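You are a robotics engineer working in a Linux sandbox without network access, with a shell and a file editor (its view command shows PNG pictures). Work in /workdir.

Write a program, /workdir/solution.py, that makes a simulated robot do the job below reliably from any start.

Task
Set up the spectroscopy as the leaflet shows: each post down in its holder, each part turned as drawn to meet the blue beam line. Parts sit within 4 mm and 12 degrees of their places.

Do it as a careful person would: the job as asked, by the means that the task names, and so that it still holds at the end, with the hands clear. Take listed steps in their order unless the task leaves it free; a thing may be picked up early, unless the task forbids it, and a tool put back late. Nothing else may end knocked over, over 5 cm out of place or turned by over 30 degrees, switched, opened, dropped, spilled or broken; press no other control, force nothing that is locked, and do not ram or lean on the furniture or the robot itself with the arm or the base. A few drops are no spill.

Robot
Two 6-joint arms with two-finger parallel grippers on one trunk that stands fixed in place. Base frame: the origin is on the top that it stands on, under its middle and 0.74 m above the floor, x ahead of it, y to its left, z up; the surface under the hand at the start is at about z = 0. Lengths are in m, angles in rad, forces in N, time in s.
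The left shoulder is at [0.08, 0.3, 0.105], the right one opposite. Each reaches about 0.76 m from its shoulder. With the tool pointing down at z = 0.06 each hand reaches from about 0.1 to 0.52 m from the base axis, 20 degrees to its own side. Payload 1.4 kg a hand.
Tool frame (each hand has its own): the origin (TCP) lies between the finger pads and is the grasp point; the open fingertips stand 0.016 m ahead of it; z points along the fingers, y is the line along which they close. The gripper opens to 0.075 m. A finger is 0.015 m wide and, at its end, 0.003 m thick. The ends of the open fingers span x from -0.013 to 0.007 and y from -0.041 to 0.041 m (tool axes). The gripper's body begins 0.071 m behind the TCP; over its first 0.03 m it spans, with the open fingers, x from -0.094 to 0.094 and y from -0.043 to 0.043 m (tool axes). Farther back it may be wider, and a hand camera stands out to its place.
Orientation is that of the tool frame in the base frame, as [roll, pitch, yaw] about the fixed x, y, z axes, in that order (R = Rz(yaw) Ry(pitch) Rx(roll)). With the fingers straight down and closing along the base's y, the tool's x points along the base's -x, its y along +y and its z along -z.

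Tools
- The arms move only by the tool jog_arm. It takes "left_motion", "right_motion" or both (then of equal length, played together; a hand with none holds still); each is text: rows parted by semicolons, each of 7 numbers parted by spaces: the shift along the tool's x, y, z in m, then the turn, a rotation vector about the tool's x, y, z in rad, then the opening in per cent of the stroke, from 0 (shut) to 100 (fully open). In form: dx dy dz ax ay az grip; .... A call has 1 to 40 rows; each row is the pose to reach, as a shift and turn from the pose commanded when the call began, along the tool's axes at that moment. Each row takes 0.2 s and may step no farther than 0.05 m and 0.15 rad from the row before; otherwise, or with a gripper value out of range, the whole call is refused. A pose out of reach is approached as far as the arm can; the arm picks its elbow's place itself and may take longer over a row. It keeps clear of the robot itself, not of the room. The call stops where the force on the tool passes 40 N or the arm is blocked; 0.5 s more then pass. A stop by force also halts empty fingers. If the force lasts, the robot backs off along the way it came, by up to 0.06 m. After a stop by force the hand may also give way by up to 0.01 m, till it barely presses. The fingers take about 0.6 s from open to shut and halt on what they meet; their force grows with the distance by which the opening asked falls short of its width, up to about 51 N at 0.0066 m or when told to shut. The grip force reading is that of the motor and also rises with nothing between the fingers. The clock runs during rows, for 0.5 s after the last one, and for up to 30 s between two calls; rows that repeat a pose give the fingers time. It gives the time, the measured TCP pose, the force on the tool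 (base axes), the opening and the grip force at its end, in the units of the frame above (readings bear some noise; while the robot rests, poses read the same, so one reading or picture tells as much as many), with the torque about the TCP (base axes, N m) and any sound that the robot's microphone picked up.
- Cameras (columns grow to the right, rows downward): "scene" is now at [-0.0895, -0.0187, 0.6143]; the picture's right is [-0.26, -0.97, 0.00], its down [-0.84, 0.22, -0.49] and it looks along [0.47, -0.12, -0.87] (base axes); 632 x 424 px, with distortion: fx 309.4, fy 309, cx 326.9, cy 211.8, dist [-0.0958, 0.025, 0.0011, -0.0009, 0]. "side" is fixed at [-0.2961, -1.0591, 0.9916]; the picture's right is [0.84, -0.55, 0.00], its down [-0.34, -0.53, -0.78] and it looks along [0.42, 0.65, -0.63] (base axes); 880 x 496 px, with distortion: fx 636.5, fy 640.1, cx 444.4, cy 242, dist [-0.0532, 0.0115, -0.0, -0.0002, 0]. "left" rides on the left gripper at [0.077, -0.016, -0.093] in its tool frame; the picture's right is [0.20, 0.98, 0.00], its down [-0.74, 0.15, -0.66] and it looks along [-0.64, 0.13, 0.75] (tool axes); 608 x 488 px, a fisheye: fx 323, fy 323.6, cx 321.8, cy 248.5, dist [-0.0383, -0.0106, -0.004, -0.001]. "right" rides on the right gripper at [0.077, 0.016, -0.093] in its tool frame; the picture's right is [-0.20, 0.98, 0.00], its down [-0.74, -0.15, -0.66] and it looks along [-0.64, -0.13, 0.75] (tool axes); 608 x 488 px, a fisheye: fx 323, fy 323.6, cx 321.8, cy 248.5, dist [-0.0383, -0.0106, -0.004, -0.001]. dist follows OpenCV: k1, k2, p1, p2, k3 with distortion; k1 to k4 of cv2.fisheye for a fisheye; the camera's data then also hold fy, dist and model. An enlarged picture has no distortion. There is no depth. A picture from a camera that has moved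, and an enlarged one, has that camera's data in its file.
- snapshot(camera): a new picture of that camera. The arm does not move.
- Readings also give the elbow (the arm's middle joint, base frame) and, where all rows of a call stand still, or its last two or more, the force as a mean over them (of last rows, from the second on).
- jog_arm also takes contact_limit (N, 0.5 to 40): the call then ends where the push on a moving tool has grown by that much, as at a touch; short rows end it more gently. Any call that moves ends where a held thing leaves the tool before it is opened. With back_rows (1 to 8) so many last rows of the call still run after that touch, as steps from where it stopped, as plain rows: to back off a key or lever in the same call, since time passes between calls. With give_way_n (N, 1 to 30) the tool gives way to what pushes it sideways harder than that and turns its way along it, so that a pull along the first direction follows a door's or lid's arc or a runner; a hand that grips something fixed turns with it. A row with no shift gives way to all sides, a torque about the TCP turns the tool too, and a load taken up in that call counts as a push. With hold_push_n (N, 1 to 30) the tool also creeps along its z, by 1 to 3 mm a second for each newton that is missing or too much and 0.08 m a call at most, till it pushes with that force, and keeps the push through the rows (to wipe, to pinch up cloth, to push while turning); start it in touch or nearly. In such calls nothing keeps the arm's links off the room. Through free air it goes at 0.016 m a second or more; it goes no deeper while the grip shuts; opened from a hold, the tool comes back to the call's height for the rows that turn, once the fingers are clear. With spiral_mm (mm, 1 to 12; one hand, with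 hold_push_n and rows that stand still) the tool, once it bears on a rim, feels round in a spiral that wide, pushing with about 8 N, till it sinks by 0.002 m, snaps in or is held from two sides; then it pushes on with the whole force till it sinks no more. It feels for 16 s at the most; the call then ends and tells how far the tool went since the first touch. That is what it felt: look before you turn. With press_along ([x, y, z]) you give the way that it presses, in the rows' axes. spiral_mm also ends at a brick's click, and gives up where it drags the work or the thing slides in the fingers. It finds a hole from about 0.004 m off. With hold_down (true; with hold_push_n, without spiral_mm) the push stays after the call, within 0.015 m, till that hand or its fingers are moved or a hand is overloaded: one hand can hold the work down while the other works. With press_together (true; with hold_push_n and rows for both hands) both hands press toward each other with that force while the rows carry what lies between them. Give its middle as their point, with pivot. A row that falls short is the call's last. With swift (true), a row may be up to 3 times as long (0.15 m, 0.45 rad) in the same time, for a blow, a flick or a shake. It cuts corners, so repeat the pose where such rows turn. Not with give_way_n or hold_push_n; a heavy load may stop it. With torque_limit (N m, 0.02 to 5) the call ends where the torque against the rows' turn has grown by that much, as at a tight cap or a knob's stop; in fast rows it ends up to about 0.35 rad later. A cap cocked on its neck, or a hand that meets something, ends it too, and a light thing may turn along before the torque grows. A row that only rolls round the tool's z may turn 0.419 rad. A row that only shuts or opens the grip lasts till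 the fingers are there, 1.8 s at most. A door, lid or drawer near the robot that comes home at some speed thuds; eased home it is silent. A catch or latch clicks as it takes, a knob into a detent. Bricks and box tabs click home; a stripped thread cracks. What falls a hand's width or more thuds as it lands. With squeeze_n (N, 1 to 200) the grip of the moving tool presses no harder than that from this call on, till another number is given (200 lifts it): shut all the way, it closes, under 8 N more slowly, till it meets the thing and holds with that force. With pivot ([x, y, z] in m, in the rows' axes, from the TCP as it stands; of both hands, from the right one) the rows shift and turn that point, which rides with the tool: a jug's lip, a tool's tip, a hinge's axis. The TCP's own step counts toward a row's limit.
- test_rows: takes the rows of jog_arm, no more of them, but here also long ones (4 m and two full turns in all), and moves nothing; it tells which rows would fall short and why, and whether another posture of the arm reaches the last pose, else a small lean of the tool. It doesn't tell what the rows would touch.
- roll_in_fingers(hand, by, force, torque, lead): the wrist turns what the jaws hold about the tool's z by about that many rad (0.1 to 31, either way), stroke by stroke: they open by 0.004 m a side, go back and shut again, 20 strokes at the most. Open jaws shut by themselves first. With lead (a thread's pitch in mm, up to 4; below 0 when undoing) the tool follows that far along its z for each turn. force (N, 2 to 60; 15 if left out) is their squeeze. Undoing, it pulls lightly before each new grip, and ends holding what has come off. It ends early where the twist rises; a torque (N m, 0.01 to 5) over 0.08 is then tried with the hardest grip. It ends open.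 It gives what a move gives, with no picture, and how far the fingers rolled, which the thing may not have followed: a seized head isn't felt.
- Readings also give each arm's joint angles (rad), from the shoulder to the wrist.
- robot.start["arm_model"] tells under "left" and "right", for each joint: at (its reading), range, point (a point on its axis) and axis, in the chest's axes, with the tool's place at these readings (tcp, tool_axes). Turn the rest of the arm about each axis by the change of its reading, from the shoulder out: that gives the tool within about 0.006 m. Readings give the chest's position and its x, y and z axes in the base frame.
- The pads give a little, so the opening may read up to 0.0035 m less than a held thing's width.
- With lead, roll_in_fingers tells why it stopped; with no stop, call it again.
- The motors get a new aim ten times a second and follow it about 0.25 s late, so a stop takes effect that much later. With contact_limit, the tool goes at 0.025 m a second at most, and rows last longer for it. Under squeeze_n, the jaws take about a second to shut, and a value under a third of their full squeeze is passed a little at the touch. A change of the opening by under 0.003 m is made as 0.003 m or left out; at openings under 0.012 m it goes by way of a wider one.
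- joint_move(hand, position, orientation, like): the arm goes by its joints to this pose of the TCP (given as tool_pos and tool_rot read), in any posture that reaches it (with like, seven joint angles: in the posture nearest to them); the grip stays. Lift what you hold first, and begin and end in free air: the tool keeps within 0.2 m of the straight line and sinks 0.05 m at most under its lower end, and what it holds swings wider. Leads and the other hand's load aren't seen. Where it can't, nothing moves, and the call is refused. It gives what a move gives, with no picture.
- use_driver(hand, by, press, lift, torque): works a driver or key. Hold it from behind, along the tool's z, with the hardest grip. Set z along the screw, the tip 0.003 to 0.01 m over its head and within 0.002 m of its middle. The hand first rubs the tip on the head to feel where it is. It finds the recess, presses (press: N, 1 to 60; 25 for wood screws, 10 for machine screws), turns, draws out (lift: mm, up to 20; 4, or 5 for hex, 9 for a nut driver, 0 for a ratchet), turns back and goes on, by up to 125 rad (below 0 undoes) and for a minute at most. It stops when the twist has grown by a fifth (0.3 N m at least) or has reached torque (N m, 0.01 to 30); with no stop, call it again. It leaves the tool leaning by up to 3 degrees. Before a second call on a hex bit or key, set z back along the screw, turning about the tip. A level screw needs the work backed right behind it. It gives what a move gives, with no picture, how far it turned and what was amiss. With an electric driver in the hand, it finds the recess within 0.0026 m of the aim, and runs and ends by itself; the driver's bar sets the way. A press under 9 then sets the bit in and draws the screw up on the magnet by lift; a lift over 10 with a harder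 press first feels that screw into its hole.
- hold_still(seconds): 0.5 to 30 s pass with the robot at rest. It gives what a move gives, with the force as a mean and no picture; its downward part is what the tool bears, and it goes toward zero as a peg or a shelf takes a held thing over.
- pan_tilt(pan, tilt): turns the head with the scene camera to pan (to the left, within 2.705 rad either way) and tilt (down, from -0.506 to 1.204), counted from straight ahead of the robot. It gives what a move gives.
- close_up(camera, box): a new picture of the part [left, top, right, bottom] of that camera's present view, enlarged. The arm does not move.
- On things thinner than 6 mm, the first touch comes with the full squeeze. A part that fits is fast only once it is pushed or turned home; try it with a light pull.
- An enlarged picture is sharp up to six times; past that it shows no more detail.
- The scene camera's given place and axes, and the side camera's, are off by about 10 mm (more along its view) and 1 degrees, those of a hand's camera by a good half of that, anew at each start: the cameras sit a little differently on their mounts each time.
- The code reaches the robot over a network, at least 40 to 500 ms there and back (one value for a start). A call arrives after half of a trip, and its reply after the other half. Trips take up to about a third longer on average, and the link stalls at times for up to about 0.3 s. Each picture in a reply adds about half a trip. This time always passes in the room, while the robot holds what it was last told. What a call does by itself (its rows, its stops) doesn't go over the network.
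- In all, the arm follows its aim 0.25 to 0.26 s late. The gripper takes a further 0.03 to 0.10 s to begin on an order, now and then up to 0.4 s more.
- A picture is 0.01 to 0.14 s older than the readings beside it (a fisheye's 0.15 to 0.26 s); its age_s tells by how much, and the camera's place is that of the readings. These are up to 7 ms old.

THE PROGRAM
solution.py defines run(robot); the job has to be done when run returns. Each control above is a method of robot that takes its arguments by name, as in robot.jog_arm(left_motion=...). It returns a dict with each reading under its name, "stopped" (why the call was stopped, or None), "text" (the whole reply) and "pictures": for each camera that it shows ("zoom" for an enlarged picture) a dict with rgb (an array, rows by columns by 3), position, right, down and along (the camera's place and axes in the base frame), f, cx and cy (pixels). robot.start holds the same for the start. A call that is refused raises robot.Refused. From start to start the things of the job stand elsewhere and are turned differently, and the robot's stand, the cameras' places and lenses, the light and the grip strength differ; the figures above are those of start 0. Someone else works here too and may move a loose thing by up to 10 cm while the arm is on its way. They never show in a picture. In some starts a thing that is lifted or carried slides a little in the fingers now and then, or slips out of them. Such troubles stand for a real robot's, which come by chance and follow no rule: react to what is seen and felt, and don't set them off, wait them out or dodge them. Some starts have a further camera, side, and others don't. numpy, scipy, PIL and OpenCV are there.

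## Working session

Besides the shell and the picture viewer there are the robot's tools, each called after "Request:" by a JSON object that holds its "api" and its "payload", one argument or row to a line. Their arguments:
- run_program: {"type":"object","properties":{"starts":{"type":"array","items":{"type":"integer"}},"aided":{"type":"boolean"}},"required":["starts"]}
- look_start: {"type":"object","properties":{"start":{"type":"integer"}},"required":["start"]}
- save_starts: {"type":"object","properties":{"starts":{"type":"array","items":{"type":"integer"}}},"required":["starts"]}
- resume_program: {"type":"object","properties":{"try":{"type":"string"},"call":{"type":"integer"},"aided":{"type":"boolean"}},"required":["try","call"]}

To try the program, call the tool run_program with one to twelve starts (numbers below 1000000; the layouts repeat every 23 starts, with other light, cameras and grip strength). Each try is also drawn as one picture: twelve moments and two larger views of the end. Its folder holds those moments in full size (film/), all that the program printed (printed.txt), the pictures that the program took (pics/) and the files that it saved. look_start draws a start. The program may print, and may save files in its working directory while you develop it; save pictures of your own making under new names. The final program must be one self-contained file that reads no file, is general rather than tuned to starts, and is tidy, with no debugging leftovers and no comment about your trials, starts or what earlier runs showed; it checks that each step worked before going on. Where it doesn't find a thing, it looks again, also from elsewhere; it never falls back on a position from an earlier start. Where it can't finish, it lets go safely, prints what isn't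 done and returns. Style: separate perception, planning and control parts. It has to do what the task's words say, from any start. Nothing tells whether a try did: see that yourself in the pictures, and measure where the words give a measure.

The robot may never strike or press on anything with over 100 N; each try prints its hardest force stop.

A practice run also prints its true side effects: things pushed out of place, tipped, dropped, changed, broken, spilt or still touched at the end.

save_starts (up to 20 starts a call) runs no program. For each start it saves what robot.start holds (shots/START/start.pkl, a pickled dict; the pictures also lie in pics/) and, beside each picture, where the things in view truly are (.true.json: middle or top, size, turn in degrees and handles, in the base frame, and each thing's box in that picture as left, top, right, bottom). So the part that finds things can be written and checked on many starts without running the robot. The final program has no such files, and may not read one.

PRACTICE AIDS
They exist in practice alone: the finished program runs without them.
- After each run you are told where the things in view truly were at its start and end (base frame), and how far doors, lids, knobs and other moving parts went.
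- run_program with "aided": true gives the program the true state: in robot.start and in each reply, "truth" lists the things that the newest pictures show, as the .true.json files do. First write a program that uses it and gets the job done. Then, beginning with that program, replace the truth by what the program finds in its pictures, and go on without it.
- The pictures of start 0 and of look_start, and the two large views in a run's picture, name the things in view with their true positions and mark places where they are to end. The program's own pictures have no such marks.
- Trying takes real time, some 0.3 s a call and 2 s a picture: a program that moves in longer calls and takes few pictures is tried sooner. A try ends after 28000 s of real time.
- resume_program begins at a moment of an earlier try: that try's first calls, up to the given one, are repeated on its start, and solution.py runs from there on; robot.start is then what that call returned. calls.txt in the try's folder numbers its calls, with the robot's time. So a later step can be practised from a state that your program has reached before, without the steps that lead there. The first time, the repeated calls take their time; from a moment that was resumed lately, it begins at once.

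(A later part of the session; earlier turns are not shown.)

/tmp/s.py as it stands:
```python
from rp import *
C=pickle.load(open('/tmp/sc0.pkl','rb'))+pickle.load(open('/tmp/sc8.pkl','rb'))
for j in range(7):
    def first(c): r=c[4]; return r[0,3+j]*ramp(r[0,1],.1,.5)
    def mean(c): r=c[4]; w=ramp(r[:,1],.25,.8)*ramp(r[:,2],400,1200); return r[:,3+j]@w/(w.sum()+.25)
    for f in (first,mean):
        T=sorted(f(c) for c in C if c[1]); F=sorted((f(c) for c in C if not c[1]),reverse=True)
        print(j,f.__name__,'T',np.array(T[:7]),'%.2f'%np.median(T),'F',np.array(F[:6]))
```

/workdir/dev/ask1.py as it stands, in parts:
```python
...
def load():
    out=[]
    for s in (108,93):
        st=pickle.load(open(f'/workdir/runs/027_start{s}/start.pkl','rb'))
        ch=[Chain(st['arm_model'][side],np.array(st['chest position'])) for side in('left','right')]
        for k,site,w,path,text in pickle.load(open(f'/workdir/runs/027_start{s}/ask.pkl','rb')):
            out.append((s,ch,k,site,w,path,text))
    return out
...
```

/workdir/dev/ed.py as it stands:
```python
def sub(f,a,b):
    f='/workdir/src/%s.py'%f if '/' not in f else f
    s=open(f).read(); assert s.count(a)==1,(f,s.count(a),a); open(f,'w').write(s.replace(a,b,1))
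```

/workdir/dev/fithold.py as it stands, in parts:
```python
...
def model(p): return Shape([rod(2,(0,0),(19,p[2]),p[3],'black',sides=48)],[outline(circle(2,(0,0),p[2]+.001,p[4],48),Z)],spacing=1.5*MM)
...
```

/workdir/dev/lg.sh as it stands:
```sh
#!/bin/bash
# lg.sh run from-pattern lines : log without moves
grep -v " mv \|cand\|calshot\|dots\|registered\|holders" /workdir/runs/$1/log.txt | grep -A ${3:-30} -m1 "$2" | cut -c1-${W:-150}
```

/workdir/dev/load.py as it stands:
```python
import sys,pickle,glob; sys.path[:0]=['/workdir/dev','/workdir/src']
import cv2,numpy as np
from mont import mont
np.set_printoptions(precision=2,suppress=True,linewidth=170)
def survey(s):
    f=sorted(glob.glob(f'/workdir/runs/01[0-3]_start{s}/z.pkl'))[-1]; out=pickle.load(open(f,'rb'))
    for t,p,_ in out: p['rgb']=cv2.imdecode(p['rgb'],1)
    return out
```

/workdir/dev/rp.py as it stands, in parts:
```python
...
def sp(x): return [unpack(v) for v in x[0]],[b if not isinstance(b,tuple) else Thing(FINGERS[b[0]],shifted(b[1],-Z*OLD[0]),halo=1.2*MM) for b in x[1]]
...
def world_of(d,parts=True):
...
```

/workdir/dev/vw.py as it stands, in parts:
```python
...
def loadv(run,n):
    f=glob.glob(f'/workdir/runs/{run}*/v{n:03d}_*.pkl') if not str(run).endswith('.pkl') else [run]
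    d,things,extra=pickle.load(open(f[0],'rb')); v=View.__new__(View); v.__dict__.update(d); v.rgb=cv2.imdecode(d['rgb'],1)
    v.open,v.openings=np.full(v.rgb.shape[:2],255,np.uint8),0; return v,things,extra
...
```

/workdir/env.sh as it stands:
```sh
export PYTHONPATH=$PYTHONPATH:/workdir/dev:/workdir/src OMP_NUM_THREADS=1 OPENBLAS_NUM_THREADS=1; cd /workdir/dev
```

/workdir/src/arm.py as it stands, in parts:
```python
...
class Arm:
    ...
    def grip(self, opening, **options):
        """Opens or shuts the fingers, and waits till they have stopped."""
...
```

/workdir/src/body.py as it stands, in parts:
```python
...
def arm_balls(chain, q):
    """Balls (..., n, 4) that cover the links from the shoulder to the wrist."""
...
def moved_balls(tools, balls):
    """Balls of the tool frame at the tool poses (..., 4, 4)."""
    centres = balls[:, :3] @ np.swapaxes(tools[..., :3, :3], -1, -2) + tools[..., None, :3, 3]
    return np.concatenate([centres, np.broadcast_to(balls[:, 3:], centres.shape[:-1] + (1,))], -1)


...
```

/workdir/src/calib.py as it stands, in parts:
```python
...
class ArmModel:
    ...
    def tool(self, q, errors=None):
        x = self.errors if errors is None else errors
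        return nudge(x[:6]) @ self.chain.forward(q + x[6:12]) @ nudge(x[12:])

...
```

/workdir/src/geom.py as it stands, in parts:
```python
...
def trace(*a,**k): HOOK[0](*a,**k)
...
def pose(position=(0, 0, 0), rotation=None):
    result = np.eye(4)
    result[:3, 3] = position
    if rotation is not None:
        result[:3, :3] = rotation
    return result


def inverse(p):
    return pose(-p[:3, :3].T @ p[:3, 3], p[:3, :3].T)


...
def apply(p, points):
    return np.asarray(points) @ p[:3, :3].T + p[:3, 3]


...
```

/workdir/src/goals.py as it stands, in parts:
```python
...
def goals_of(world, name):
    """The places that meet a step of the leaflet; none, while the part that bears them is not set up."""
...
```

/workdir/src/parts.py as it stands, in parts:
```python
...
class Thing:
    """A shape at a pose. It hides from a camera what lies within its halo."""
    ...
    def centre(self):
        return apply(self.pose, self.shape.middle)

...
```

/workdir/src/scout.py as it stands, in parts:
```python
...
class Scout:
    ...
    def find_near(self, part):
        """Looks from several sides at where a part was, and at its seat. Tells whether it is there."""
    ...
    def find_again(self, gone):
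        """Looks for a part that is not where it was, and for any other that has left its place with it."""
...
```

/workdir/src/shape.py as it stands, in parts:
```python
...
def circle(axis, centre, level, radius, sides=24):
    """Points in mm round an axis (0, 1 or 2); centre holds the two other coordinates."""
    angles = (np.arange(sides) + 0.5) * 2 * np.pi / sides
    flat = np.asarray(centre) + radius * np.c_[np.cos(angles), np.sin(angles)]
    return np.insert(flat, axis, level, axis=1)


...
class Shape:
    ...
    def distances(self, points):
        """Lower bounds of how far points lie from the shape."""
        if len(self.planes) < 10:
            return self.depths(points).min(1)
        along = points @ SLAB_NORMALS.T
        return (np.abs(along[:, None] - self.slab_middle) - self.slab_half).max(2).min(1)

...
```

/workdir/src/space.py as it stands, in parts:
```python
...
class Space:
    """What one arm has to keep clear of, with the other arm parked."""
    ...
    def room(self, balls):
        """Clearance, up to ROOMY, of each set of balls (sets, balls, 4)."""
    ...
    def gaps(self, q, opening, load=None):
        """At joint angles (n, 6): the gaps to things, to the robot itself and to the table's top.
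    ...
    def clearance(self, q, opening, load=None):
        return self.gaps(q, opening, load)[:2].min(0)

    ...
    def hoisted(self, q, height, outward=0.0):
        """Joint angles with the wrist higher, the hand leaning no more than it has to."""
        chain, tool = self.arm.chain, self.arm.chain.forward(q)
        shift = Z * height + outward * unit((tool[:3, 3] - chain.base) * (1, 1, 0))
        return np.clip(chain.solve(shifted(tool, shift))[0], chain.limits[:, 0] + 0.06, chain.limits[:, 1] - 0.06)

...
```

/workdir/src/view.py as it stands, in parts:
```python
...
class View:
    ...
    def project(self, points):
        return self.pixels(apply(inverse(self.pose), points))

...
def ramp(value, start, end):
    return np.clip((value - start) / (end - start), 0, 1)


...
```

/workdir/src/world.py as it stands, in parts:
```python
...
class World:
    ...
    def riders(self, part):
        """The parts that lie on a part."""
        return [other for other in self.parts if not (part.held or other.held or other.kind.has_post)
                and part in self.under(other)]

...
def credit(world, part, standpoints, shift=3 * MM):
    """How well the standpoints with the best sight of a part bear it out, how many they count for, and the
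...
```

View /workdir/pics/a.png

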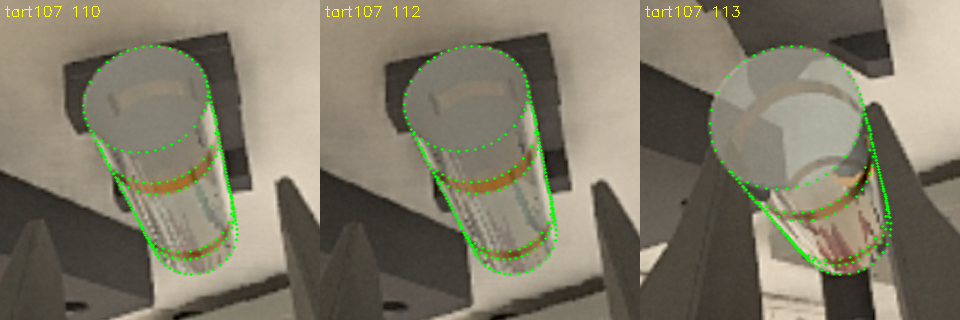

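```bash
. /workdir/env.sh; cat > e2.py <<'E'
from ed import sub
sub('plan','''        for slack, surcharge in SLACKS:
            openings = np.minimum(self.widths[numbers] + slack, STROKE)
''','''        lens, tools, widths = arm.model.camera[:3, 3], place.pose @ self.tools[numbers], self.widths[numbers]
        shut = np.zeros(len(numbers))
        for width in np.unique(widths):
            shut[widths == width] = space.room(moved_balls(tools[widths == width], finger_balls(width)))
        for slack, surcharge in SLACKS:
            openings = np.minimum(widths + slack, STROKE)
''')
sub('plan','''                costs = 5 * ramp(room, 15''','''                room = np.minimum(room, shut[some])
                costs = 5 * ramp(room, 15''')
sub('plan','''        lens, tools = arm.model.camera[:3, 3], place.pose @ self.tools[numbers]
''','')
sub('body','''def hand_balls(opening, camera):
    """Rows of (x, y, z, radius) that cover a hand whose camera sits at the given pose."""
    fingers = np.concatenate([(FINGER_POINTS + Y * opening / 2) * (1, sign, 1) for sign in SIGNS])
''','''def finger_balls(opening):
    """Points on both fingers, as rows of (x, y, z, radius)."""
    points = np.concatenate([(FINGER_POINTS + Y * opening / 2) * (1, sign, 1) for sign in SIGNS])
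    return np.c_[points, np.zeros(len(points))]


def hand_balls(opening, camera):
    """Balls that cover a hand whose camera sits at the given pose."""
''')
sub('body','np.r_[np.c_[fingers, np.zeros(len(fingers))], roots,','np.r_[finger_balls(opening), roots,')
sub('hands','''    def pick(self, arm, part, grasp, place, opening):''','''    def spread(self, arm, opening):
        """Sets the empty fingers to an opening, somewhere where they touch nothing as they move."""
        space, widths = self.scout.space(arm), np.linspace(arm.width, opening, 5)
        if abs(arm.width - opening) > 2 * MM:
            options = np.array([arm.q] + [space.hoisted(arm.q, height) for height in (0.03, 0.06, 0.1)])
            free = np.flatnonzero(np.min([space.clearance(options, width) for width in widths], axis=0) > 8 * MM)
            if 0 not in free:
                self.scout.go(arm, options[free[0]] if len(free) else PARK)
            arm.grip(opening)

    def pick(self, arm, part, grasp, place, opening):''')
sub('hands','''        arm.opening = opening
        scout.go''','''        self.spread(arm, opening)
        scout.go''')
sub('scout','''            share, weight, again = credit(world, part, standpoints, 0.7 * MM)
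            trace('review', part, again, share, weight)
            if weight > 1.5 and share < 0.12:
                return self.find_again(part)
            part.pose = again.pose
''','''            share, weight, again = credit(world, part, standpoints, 0.7 * MM)
            trace('review', part, again, share, weight)
            if weight > 1.5 and share < 0.12:
                return self.find_again(part)
            part.pose = again.pose
            if weight < 1.2 and not world.riders(part):
                self.find_near(part)
''')
E
python e2.py; W=175 ./lg.sh 025_start107 "PLAN front mirror" 95 | cut -c13-; W=175 ./lg.sh 025_start103 "PLAN back mirror" 40| cut -c13-
```

```text
PLAN front mirror 16.2 R w50/66/66 lean 0/0 table, R w50/66/66 lean 30/60 H4, R~ w44/60/60 lean 0/0 goal
  update mirror 0.49 sight 1.00 [0.  0.2 0.6] [-0.4 -0.  -0.2] at [ 193.  -386.    23.1] v047_mirror
  update mirror 0.49 sight 0.99 [ 0.  -0.1  0.1] [-0.3  0.2 -0.1] at [ 193.  -386.    23.1] v048_mirror
 closed mirror width 50.7 of 50.7 [-0.6 -0.3 -0.5] [-0.   0.4 -0.3]
  inhand 0.56 0.56 [ 0.5  0.4 -0.2] [-1.  -0.5  0.5] v049_held
  inhand 0.55 0.55 [-0.  -0.   0.1] [0. 0. 0.] v050_held
  inhand 0.55 0.55 [ 0.1  0.2 -0.1] [-0.2 -0.   0.1] v051_held
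 down to -2.5 [ 0.3 -0.8  1.2] [-0.3 -0.3  0.4] F [-0.5 -1.2  2.8]
 down to -2.5 [ 0.5 -0.6  1.2] [-0.3 -0.1  0.1] F [-1.3 -0.9  1.8]
  update mirror 0.50 sight 0.98 [ 0.6  0.5 -0.1] [-2.2  0.   0.1] at [ 200.6 -289.5   21.9] v052_mirror
PLAN front mirror 14.0 R w50/66/66 lean 12/75 H8, L w44/60/60 lean 0/0 goal
  update mirror 0.52 sight 0.97 [-0.2 -0.1  0.3] [ 0.4 -0.1  0.1] at [ 200.4 -289.6   22.3] v053_mirror
  update mirror 0.53 sight 0.97 [ 0. -0.  0.] [ 0.3  0.1 -0.1] at [ 200.4 -289.6   22.3] v054_mirror
 closed mirror width 50.7 of 50.7 [-0.2 -0.1  0.4] [ 0.2 -0.2 -0. ]
  inhand 0.56 0.56 [ 0.3 -0.2 -0.6] [-0.1  0.5  0.2] v055_held
   route 17 lack 0.7
  inhand 0.56 0.56 [-0.3 -0.1  0.3] [ 0.4 -0.2  0.2] v056_held
  inhand 0.55 0.55 [-0.1  0.   0.1] [-0.2 -0.1 -0.1] v057_held
 down to 20.0 [ 0.7  3.3 29.9] [ 1.2 -0.3 -0.2] F [-0.5 -1.8  0.6]
  inhand 0.55 0.55 [ 0.2 -0.1 -0.2] [ 0.2  0.2 -0. ] v058_held
 down to 20.0 [ 0.1  3.5 30. ] [ 1.6 -0.4 -0.5] F [ 0.3  0.4 -0.3]
  inhand 0.52 0.52 [ 0.4  0.1 -0.5] [-0.1  0.6 -0.1] v059_held
 down to 20.0 [ 1.9  5.9 29.8] [ 1.7 -0.3  0. ] F [-0.2  0.9  1.1]
  inhand 0.54 0.54 [-0.1 -0.   0.1] [0.1 0.  0.1] v060_held
 down to 20.0 [ 0.5  0.7 28.3] [ 0.8 -0.3 -0.2] F [ 0.1 -2.5 -0.4]
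  inhand 0.54 0.54 [-0.3 -0.   0.3] [-0.1 -0.5 -0.1] v061_held
 down to 20.0 [ 0.9  5.  30.2] [ 1.6 -0.3 -0.4] F [-0.5  0.8  0.6]
  inhand 0.52 0.52 [ 0.5  0.1 -0.6] [0.  0.6 0.1] v062_held
 down to 20.0 [ 2.   1.5 28.8] [ 0.8 -0.2 -0.3] F [-0.5 -2.   1.7]
  inhand 0.55 0.55 [-0.3 -0.1  0.3] [ 0.  -0.4 -0. ] v063_held
 down to 20.0 [ 1.9  4.6 29.7] [ 1.5 -0.3 -0.1] F [ 0.6  0.2 -0.2]
  inhand 0.53 0.53 [-0.  -0.   0.1] [0.1 0.1 0.1] v064_held
 down to 20.0 [-1.9  0.4 30.2] [ 0.9 -0.  -0.1] F [-0.6  0.2 -0.9]
  inhand 0.54 0.54 [-0.  0. -0.] [-0.1 -0.  -0.1] v065_held
 down to 20.0 [-2.6  4.2 29.9] [ 1.5 -0.2 -0.1] F [ 0.7 -1.3 -1.9]
  inhand 0.53 0.53 [ 0.3  0.1 -0.4] [-0.1  0.4 -0.1] v066_held
 down to 20.0 [ 5.1  2.8 30. ] [ 1.6 -0.3 -0.4] F [-0.5 -0.2  0. ]
  inhand 0.53 0.53 [-0.3  0.   0.4] [ 0.1 -0.5  0.2] v067_held
 down to 20.0 [ 3.1  6.6 30.1] [ 1.3 -0.2  0. ] F [ 0.4  0.3 -0.3]
  inhand 0.52 0.52 [ 0.3  0.1 -0.4] [-0.2  0.5 -0.1] v068_held
 down to 20.0 [-1.4 -0.  29.3] [ 1.2 -0.3 -0.5] F [ 0.  -0.6  0.4]
  inhand 0.53 0.53 [-0.3 -0.   0.4] [-0.1 -0.6 -0. ] v069_held
 down to 20.0 [ 4.4  4.6 30.5] [ 1.5 -0.2  0. ] F [-0.4 -1.  -1.8]
  inhand 0.53 0.53 [-0.   0.   0.1] [0.  0.2 0.1] v070_held
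 down to 20.0 [ 1.5 -0.1 27.6] [ 1.1 -0.1 -0. ] F [-0.1  1.2 -0.3]
  inhand 0.53 0.53 [-0.1  0.   0. ] [ 0.1 -0.1  0.1] v071_held
 down to 20.0 [ 1.5  6.3 30.3] [ 1.7 -0.4 -0.6] F [-0.9  3.1  0.8]
  inhand 0.53 0.53 [-0.  0. -0.] [-0.   0.1  0. ] v072_held
 down to 20.0 [-1.  -1.6 29.9] [ 1.  -0.1 -0. ] F [ 0.3 -1.3 -0.7]
  inhand 0.53 0.53 [-0.  0.  0.] [-0.  -0.1  0. ] v073_held
 down to 20.0 [-2.   6.4 29.9] [ 1.3 -0.1 -0.2] F [-0.4 -1.7 -0.4]
  inhand 0.54 0.54 [-0. -0.  0.] [0.  0.1 0. ] v074_held
 down to 20.0 [ 4.4  0.9 30. ] [ 1.2 -0.2 -0.3] F [-0.7  1.5  0.3]
  inhand 0.53 0.53 [ 0.3  0.  -0.3] [-0.1  0.4 -0.1] v075_held
 down to 20.0 [-0.2  6.6 29.9] [ 1.4 -0.   0.1] F [-0.1  0.4  0.4]
  inhand 0.54 0.54 [-0.3  0.   0.3] [ 0.1 -0.4  0.1] v076_held
 down to 20.0 [-2.4 -0.4 30.2] [ 1.4 -0.  -0.4] F [ 0.7 -0.6  0. ]
  inhand 0.53 0.53 [-0.1 -0.   0. ] [-0.  -0.1  0. ] v077_held
 down to 20.0 [-4.   3.5 30. ] [ 1.2 -0.2 -0.2] F [-0.8 -0.4  0.5]
  inhand 0.51 0.51 [ 0.3  0.1 -0.4] [-0.1  0.4 -0.2] v078_held
 down to 20.0 [ 5.6  3.5 29.6] [ 1.4 -0.3 -0.3] F [0.2 1.3 0.6]
  inhand 0.55 0.55 [-0.4 -0.1  0.4] [ 0.  -0.5  0.1] v079_held
 down to 20.0 [ 4.9  6.6 30.4] [ 1.2 -0.4 -0.2] F [-0.1  0.1  0.2]
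PRINT the mirror did not go in
boards [(0.00042214435233076244, 0.00011655695627621385), (2.2916985102571197e-05, 0.0003087405566344364)]
PLAN front mirror 12.9 R w50/0/66 lean 75/75 H7, L w44/60/60 lean 0/0 goal
  inhand 0.53 0.53 [ 0.4  0.1 -0.3] [-0.1  0.6  0. ] v080_held
  inhand 0.54 0.54 [-0.4 -0.1  0.4] [ 0.1 -0.4  0.1] v081_held
 down to 20.0 [ 1.4  0.2 24.3] [ 0.4 -0.1 -0.3] F [-0.3  0.6 -1. ]
 down to -2.5 [2.8 1.  9.6] [ 0.9 -0.8 -0.4] F [-1.4 -0.2  3. ]
 down to -5.5 [2.5 1.  5.5] [ 0.7 -1.  -0.6] F [-1.2  0.9  1.8]
 down to -8.5 [3.  1.3 5. ] [ 1.  -1.1 -0.8] F [-3.3 -2.   2.3]
  update mirror 0.56 sight 0.85 [-0.  0.  0.] [ 0.  -0.2  1.9] at [232.8 119.8  74.2] v082_mirror
PLAN front mirror 3.3 L w44/60/60 lean 0/0 goal
  update mirror 0.39 sight 0.93 [-0.2 -0.2  0.1] [-0.1 -0.  -0.3] at [232.6 119.6  74.3] v083_mirror
  update mirror 0.42 sight 0.93 [-0.   0.1  0.3] [-0.2  0.  -0.2] at [232.6 119.7  74.6] v084_mirror
 closed mirror width 43.7 of 44.0 [ 0.6 -0.5  0.3] [-0.2 -0.  -0.4]
  inhand 0.42 0.42 [ 0.  -0.  -0.5] [-0.4  0.1 -0.2] v085_held
  inhand 0.49 0.49 [-0.1  0.2 -0. ] [-0.2 -0.1 -0.1] v086_held
  inhand 0.49 0.49 [-0.1  0.   0.1] [ 0. -0. -0.] v087_held
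 down to 20.0 [-0.8 -0.4 21.2] [-0.3 -0.  -0.1] F [ 0.5 -0.9 -0.6]
 down to -2.5 [-0.7 -0.8  2.5] [-0.5  0.1 -0.1] F [ 1.  -0.7  0.7]
 down to -5.5 [-0.6 -0.8  0.3] [-0.6 -0.1  0.1] F [-0.4 -0.8  0.7]
  update mirror 0.44 sight 0.93 [ 0.3 -0.3  1.1] [ 0.4 -0.   0.6] at [214.8 -44.   75.3] v088_mirror
PLAN detector 5.4 R w36/52/52 lean 14/15 goal
  update detector 0.49 sight 0.99 [ 0.3  0.1 -0.3] [-0.3  0.1 -0. ] at [ 203.5 -151.    52.1] v089_detector
  update detector 0.55 sight 0.99 [0.  0.  0.6] [-0.  -0.1 -0. ] at [ 203.5 -151.    52.7] v090_detector
 closed detector width 35.5 of 36.0 [-0.2  0.5 -0.6] [ 0.2 -0.   0.1]
  inhand 0.57 0.57 [ 0.2 -0.1 -0.7] [-0.1 -0.1  0.2] v091_held
  inhand 0.52 0.52 [-0.1 -0.   0.2] [ 0.1  0.4 -0.2] v092_held
  inhand 0.54 0.54 [-0.1 -0.   0.1] [ 0.  -0.  -0.1] v093_held
 down to 20.0 [-0.4  0.3 25.2] [ 0.4 -0.1 -0.1] F [-1.7 -1.8 -1.6]
 down to -2.5 [-1.1  0.8 -0.6] [0.1 0.  0.2] F [-1.3  0.3 -0.6]
  update detector 0.51 sight 0.98 [-0.4 -0.  -0.6] [-0.  -0.1  0.1] at [307.8  36.4  77.6] v094_detector
PLAN cube 9.2 R w20/36/36 lean 15/15 table, L w20/36/36 lean 15/14 goal
  line 0 [ 67 -26   0   0   0   0   0   0   0   0   0   0]
PLAN back mirror 16.3 L w50/66/66 lean 15/75 H3, L~ w50/66/66 lean 30/30 goal
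  update mirror 0.47 sight 0.99 [-0.3 -0.1  1.2] [ 0.2  0.3 -0.1] at [192.1 347.7  23.3] v020_mirror
  update mirror 0.49 sight 0.94 [ 0.1 -0.1  0.6] [-0.  0. -0.] at [192.1 347.6  23.9] v021_mirror
 closed mirror width 50.8 of 50.7 [-0.7  0.3 -0.8] [-0.1  0.4  0.1]
  inhand 0.63 0.63 [-0.2 -1.  -0.1] [ 0.9  0.  -0.4] v022_held
  inhand 0.56 0.56 [0.  0.  0.1] [-0.1  0.1 -0.1] v023_held
  inhand 0.56 0.56 [ 0.1 -0.  -0.1] [ 0.1  0.  -0. ] v024_held
 down to 20.0 [ 2.3 -1.6 27.9] [-0.3 -0.4 -0.2] F [1.1 0.4 1.5]
  inhand 0.57 0.57 [ 0.2 -0.  -0.3] [0.  0.3 0.1] v025_held
 down to 20.0 [ 2.   0.2 26.1] [-0.4 -1.  -0.3] F [ 0.6 -1.1 -1.1]
  inhand 0.56 0.56 [-0.2  0.1  0.2] [-0.2 -0.2 -0.1] v026_held
 down to 20.0 [ 4.2 -3.3 29.9] [-0.5 -1.  -0. ] F [1.2 1.  0.5]
  inhand 0.56 0.56 [ 0.  0. -0.] [0. 0. 0.] v027_held
 down to 20.0 [ 1.6 -0.6 26.8] [-0.3 -1.  -0.1] F [ 0.5 -0.6 -0.2]
  inhand 0.56 0.56 [-0.  0.  0.] [-0. -0.  0.] v028_held
 down to 20.0 [ 2.6  0.1 27.4] [-0.5 -0.8 -0.4] F [-1.1  0.8 -1. ]
  inhand 0.56 0.56 [-0.  0. -0.] [0. 0. 0.] v029_held
PRINT the breadboard is not seen where it was
boards [(0.0001958665163142391, 0.00010054188410302637), (0.0002128194569370243, 6.627128355484545e-05)]
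PLAN back mirror 14.8 L w50/0/66 lean 74/74 H8, L w50/66/66 lean 15/15 goal
  inhand 0.42 0.42 [ 1.1  0.5 -0.8] [-0.8  0.7  0.3] v030_held
  inhand 0.36 0.36 [ 1.1  0.3 -1.4] [-0.1  0.3  0.6] v031_held
 down to -2.5 [ 0.2 -1.4 -1.2] [-0.3 -0.   0.1] F [ 0.1  0.  -1.5]
 down to -5.5 [-0.1 -1.  -4.4] [-0.2  0.1  0.1] F [ 0.  -0.8 -0.3]
 down to -8.5 [ 0.1 -1.9 -4.7] [-0.5  0.   0.4] F [-0.5  0.2 -1.9]
  update mirror 0.01 sight 0.87 [-0.6 -0.5  0.1] [-0.2 -0.3  3.3] at [178.1 -98.9  74.3] v032_mirror
PRINT the mirror is not where it was
  review mirror 0.01 w3.0 [ 0.1  3.1 -2.2] [ 4.3  0.9 -6.4]
world 3 1 []
     cube table [341.7  34.8  60.6] [-0.  0.  1.] -3
     detector [ 474.5 -198.8   52.5] [ 0. -0.  1.] -121
     waveplate [332.8 128.9  48.2] [-0.  0.  1.] -1
     collimator [572.6 268.6  46. ] [0. 0. 1.] 112
     cell [ 356.1 -565.6   12.8] [-0. -0.  1.] 95
     jacket [ 363.6 -433.5   16.1] [0. 0. 1.] 164
     cradle [257.8  39.8  61.6] [-0. -0.  1.] -3
     iris [ 171.6 -328.8   49.3] [-0.  0.  1.] -7
     cube [ 530.7 -436.6   10.2] [-0. -0.  1.] -10
     mirror [169.2  44.9  74.2] [-0. -0.  1.] -93
     mirror [ 191.5 -460.6   22. ] [1. 0. 0.] -23
     mirror [112.2 -77.2  24.5] [-1. -0. -0.] 82
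```

```bash
. /workdir/env.sh; sed -n 256,280p ../runs/025_start103/log.txt | cut -c13-260; python vm.py 025_start103:30,31,32; grep -n "^HOLDERS" -A3 ../src/parts.py; cat vm.py
```

```text
   mv l 17 d 414.3 err [-3.4  5.2 -6.3] [-1.2  0.8  0.1] F [ 0.1 -2.4 -4.4] w 50.5   
  calshot 0.45
  calshot 0.46
boards [(0.0001958665163142391, 0.00010054188410302637), (0.0002128194569370243, 6.627128355484545e-05)]
PLAN back mirror 14.8 L w50/0/66 lean 74/74 H8, L w50/66/66 lean 15/15 goal
   mv l 27 d 518.9 err [  5.9   4.7 -10.4] [ 2.9 -2.  -0.8] F [ 0.3 -0.7 -1.6] w 50.5   
  dots [ 0.3  0.6 -0.4] [ 0.2 -0.  -0.1]
  inhand 0.42 0.42 [ 1.1  0.5 -0.8] [-0.8  0.7  0.3] v030_held
   mv l 11 d 9.5 err [ 5.8  6.  -5.6] [ 1.9 -0.8  1.7] F [1.8 0.7 0. ] w 50.5   
   mv l 10 d 10.1 err [ 5.4  4.3 -5.1] [ 1.5 -0.9  0.9] F [ 1.7  0.4 -0.9] w 50.5   
  dots [2.4 2.5 0. ] [ 0.1 -0.1  0.2]
  inhand 0.36 0.36 [ 1.1  0.3 -1.4] [-0.1  0.3  0.6] v031_held
   mv l 10 d 7.4 err [ 7.3  7.2 -7.4] [ 1.9 -1.1  1.9] F [ 1.6  1.1 -1.7] w 50.5   
   mv l 18 d 35.6 err [ 0.3 -0.9  1.1] [-0.3 -0.   0.1] F [ 0.1  0.  -1.5] w 50.8   
 down to -2.5 [ 0.2 -1.4 -1.2] [-0.3 -0.   0.1] F [ 0.1  0.  -1.5]
   mv l 8 d 3.0 err [ 0.1 -0.6  1. ] [-0.2  0.1  0.1] F [ 0.  -0.8 -0.3] w 50.8   
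 down to -5.5 [-0.1 -1.  -4.4] [-0.2  0.1  0.1] F [ 0.  -0.8 -0.3]
   mv l 8 d 3.0 err [ 0.1 -1.   3.5] [-0.5  0.   0.4] F [-0.5  0.2 -1.9] w 50.8   
 down to -8.5 [ 0.1 -1.9 -4.7] [-0.5  0.   0.4] F [-0.5  0.2 -1.9]
   mv l 1 d 3.7 err [-0.3  0.1  0.2] [-0.1  0.1  0.2] F [ 1.2  0.6 -2.8] w 50.8   
   mv l 2 d 0.0 err [-0.9  0.1  0.8] [-0.2  0.3  0.3] F [ 0.8  0.4 -1.2] w 62.6   
   mv l 15 d 38.8 err [ 1.1 -5.  11.6] [-2.8 -0.3  0.2] F [ 0.4 -1.3  0.5] w 62.6   
  dots [-3.  -3.   0.7] [ 0.   0.1 -0.2]
  update mirror 0.01 sight 0.87 [-0.6 -0.5  0.1] [-0.2 -0.3  3.3] at [178.1 -98.9  74.3] v032_mirror
PRINT the mirror is not where it was
167:HOLDERS = np.array([seat for kind, seat, _ in STEPS.values() if kind.has_post]) * MM
168-
169-PLATE = Shape([block((-150, 150), (-112.5, 112.5), (8, 20.7), "grey")], spacing=8 * MM)
170-HOLDER = Shape([rod(2, (0, 0), (20.7, 55.7), 12, "black")], spacing=4 * MM)
"""python vm.py run:n run:n ... crops from several runs"""
from vw import *
import os
ims=[]
for a in sys.argv[1:]:
    r,ns=a.split(':')
    for n in map(int,ns.split(',')):
        v,t,e=loadv(r,n); ims.append(crop(v,[(KINDS[k].shape,w) for k,w in t],size=int(os.environ.get('SIZE',320)),pad=float(os.environ.get('PAD',1.4)),gain=float(os.environ.get('GAIN',1.3)),text='%s %d'%(r[-7:],n)))
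mont(ims,'/workdir/pics/a.png',min(4,len(ims)))
```

View /workdir/pics/a.png

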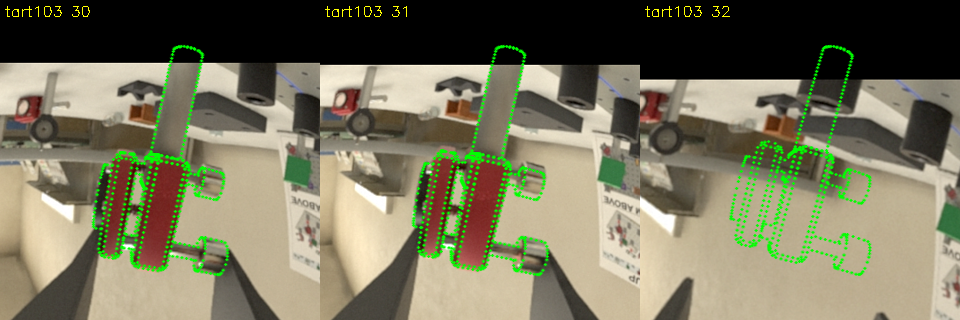

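```bash
. /workdir/env.sh; cat > x13.py <<'E'
from rp import *
from vw import loadv
d='/workdir/runs/025_start103'; arms,W=world_of(d); ims=[]
for n in(30,31,32):
    v,t,e=loadv('025_start103',n); im=cv2.resize(np.ascontiguousarray(v.rgb[...,::-1]),None,fx=1,fy=1)
    for k,h in enumerate(W.holders):
        P=apply(h.pose,np.array([(.012*np.cos(a),.012*np.sin(a),.0557) for a in np.arange(0,6.3,.3)])); ok=((P-v.pose[:3,3])@v.pose[:3,2])>0.01
        for p in v.project(P[ok]): cv2.circle(im,(int(p[0]),int(p[1])),1,(0,255,0),-1)
    ims.append(im); print(v.pose[:3,3]*1e3,t[0][1][:3,3]*1e3)
cv2.imwrite('/workdir/pics/a.png',np.concatenate(ims,1))
print([ (h.centre*1e3).round() for h in W.holders])
M=pickle.load(open(d+'/moves.pkl','rb')); L=[l for l in enumerate(open(d+'/log.txt'),1) if ' mv ' in l[1]]
for (n,l),(side,start,lead,path,leads,q,held,F,w) in zip(L,M):
    if 260<n<280:
        a=arms[0]; sp=Space(W,a,arms[1]); print(n,np.round(path[-1],2).tolist(),np.round((q-path[-1])*1e3).tolist(),(sp.gaps(np.array([path[-1],q]),w)[:2]*1e3).round().tolist())
E
python x13.py
```

```text
[114.21  13.33 112.17] [185.86 -87.11  53.86]
[113.2   10.8  108.94] [185.59 -88.41  52.59]
[86.4  23.33 92.7 ] [ 175.86 -100.5    25.78]
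[array([172.,  45.,  38.]), array([258.,  40.,  38.]), array([342.,  35.,  38.]), array([421.,  46.,  38.]), array([ 411., -130.,   38.]), array([337., -37.,  38.]), array([ 329., -109.,   38.]), array([ 253., -104.,   38.]), array([ 176., -100.,   38.])]
261 [1.39, -0.32, 2.48, -0.3, 1.88, 0.1] [-19.0, 9.0, 12.0, 7.0, -18.0, -54.0] [[25.0, 25.0], [58.0, 67.0]]
264 [1.38, -0.31, 2.51, -0.36, 1.86, 0.1] [-4.0, -1.0, 1.0, 27.0, 30.0, -12.0] [[25.0, 25.0], [56.0, 61.0]]
265 [1.38, -0.31, 2.51, -0.36, 1.86, 0.1] [-9.0, 2.0, 6.0, 10.0, 12.0, -18.0] [[25.0, 25.0], [56.0, 61.0]]
268 [1.38, -0.3, 2.5, -0.37, 1.85, 0.11] [-7.0, -0.0, 11.0, 14.0, 32.0, -17.0] [[25.0, 25.0], [54.0, 59.0]]
269 [1.39, -0.21, 2.6, -0.56, 1.86, 0.11] [0.0, 2.0, -2.0, -4.0, 1.0, 1.0] [[25.0, 25.0], [39.0, 39.0]]
271 [1.39, -0.2, 2.61, -0.58, 1.86, 0.11] [1.0, 0.0, -3.0, 0.0, 3.0, 3.0] [[25.0, 25.0], [38.0, 38.0]]
273 [1.39, -0.19, 2.62, -0.59, 1.86, 0.11] [4.0, -4.0, -7.0, 3.0, 11.0, 5.0] [[25.0, 25.0], [37.0, 37.0]]
275 [1.39, -0.19, 2.61, -0.59, 1.87, 0.12] [2.0, -1.0, 0.0, 0.0, 5.0, 4.0] [[25.0, 25.0], [37.0, 36.0]]
276 [1.39, -0.19, 2.61, -0.59, 1.87, 0.12] [5.0, -3.0, -0.0, 3.0, 9.0, 9.0] [[25.0, 25.0], [37.0, 35.0]]
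277 [1.45, -0.39, 2.69, -0.47, 1.93, 0.14] [0.0, -0.0, -5.0, -44.0, 3.0, 1.0] [[25.0, 25.0], [38.0, 38.0]]
```

View /workdir/pics/a.png

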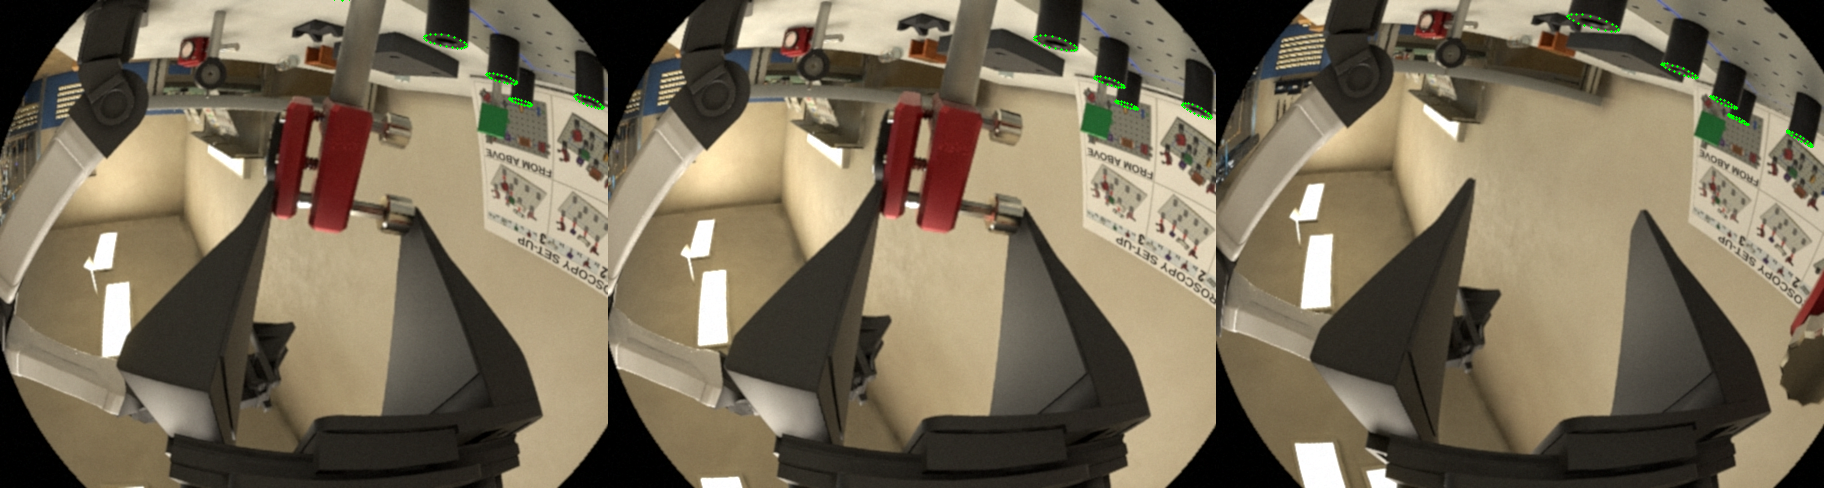

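```bash
. /workdir/env.sh; cat > x14.py <<'E'
from rp import *
d='/workdir/runs/025_start103'; arms,W=world_of(d)
W.parts=[Thing(STEPS[n][0].shape,goals_of(W,n)[0].pose,STEPS[n][0]) for n in list(STEPS)[:3]]; print([(p.kind.name,p.centre.round(3)) for p in W.parts])
M=pickle.load(open(d+'/moves.pkl','rb')); L=[l for l in enumerate(open(d+'/log.txt'),1) if ' mv ' in l[1]]
a=arms[0]
for (n,l),(side,start,lead,path,leads,q,held,F,w) in zip(L,M):
    if 260<n<280:
        for P in (path[-1:],q[None]):
            b=hand_balls(w,a.model.camera); B=np.concatenate([moved_balls(a.model.tool(P),b),arm_balls(a.chain,P)],1)[0]; out=[]
            for m in W.parts+W.holders:
                D=m.shape.distances(apply(inverse(m.pose),B[:,:3]))-B[:,3]; k=D.argmin()
                if D[k]<.02: out.append('%s %.0f %s'%(m.kind.name if m.kind else 'holder',D[k]*1e3,(b[k]*1e3).round().tolist() if k<len(b) else 'link%d'%(k-len(b))))
            print(n,out,end=' | ')
        print()
print(a.model.tool(M[0][3][-1]*0+np.array([1.38, -0.31, 2.51, -0.36, 1.86, 0.1])).round(2))
E
python x14.py; grep -n "" ../runs/025_start103/calls.txt | sed -n 1,3p | cut -c1-200; ls ../runs/025_start103/film
```

```text
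[('mirror', array([0.17, 0.04, 0.07])), ('cradle', array([0.26, 0.04, 0.06])), ('cube table', array([0.34, 0.04, 0.06]))]
261 ['mirror 16 [68.0, -22.0, -91.0, 23.0]'] | 261 ['mirror 7 [68.0, -22.0, -91.0, 23.0]'] | 
264 ['mirror 16 [68.0, -22.0, -91.0, 23.0]'] | 264 ['mirror 11 [68.0, -22.0, -91.0, 23.0]'] | 
265 ['mirror 16 [68.0, -22.0, -91.0, 23.0]'] | 265 ['mirror 10 [68.0, -22.0, -91.0, 23.0]'] | 
268 ['mirror 20 [68.0, -22.0, -91.0, 23.0]'] | 268 ['mirror 12 [68.0, -22.0, -91.0, 23.0]'] | 
269 ['mirror 11 [-7.0, 31.0, -86.0, 17.0]'] | 269 ['mirror 12 [-7.0, 31.0, -86.0, 17.0]'] | 
271 ['mirror 9 [-7.0, 31.0, -86.0, 17.0]'] | 271 ['mirror 10 [-7.0, 31.0, -86.0, 17.0]'] | 
273 ['mirror 7 [-7.0, 31.0, -86.0, 17.0]'] | 273 ['mirror 9 [-7.0, 31.0, -86.0, 17.0]'] | 
275 ['mirror 9 [-7.0, 31.0, -86.0, 17.0]'] | 275 ['mirror 9 [-7.0, 31.0, -86.0, 17.0]'] | 
276 ['mirror 9 [-7.0, 31.0, -86.0, 17.0]'] | 276 ['mirror 10 [-7.0, 31.0, -86.0, 17.0]'] | 
277 ['mirror 8 [7.0, 55.0, -51.0, 0.0]'] | 277 ['mirror 16 [7.0, 55.0, -51.0, 0.0]'] | 
[[-0.11  0.89  0.44  0.17]
 [ 0.22  0.45 -0.87 -0.07]
 [-0.97 -0.   -0.25  0.15]
 [ 0.    0.    0.    1.  ]]
1:1 5.2 s jog_arm
2:2 10.1 s jog_arm
3:3 11.3 s pan_tilt
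00_0s.png
01_41s.png
02_95s.png
03_172s.png
04_273s.png
05_429s.png
06_516s.png
07_584s.png
08_726s.png
09_899s.png
10_1108s.png
11_1348s.png
```

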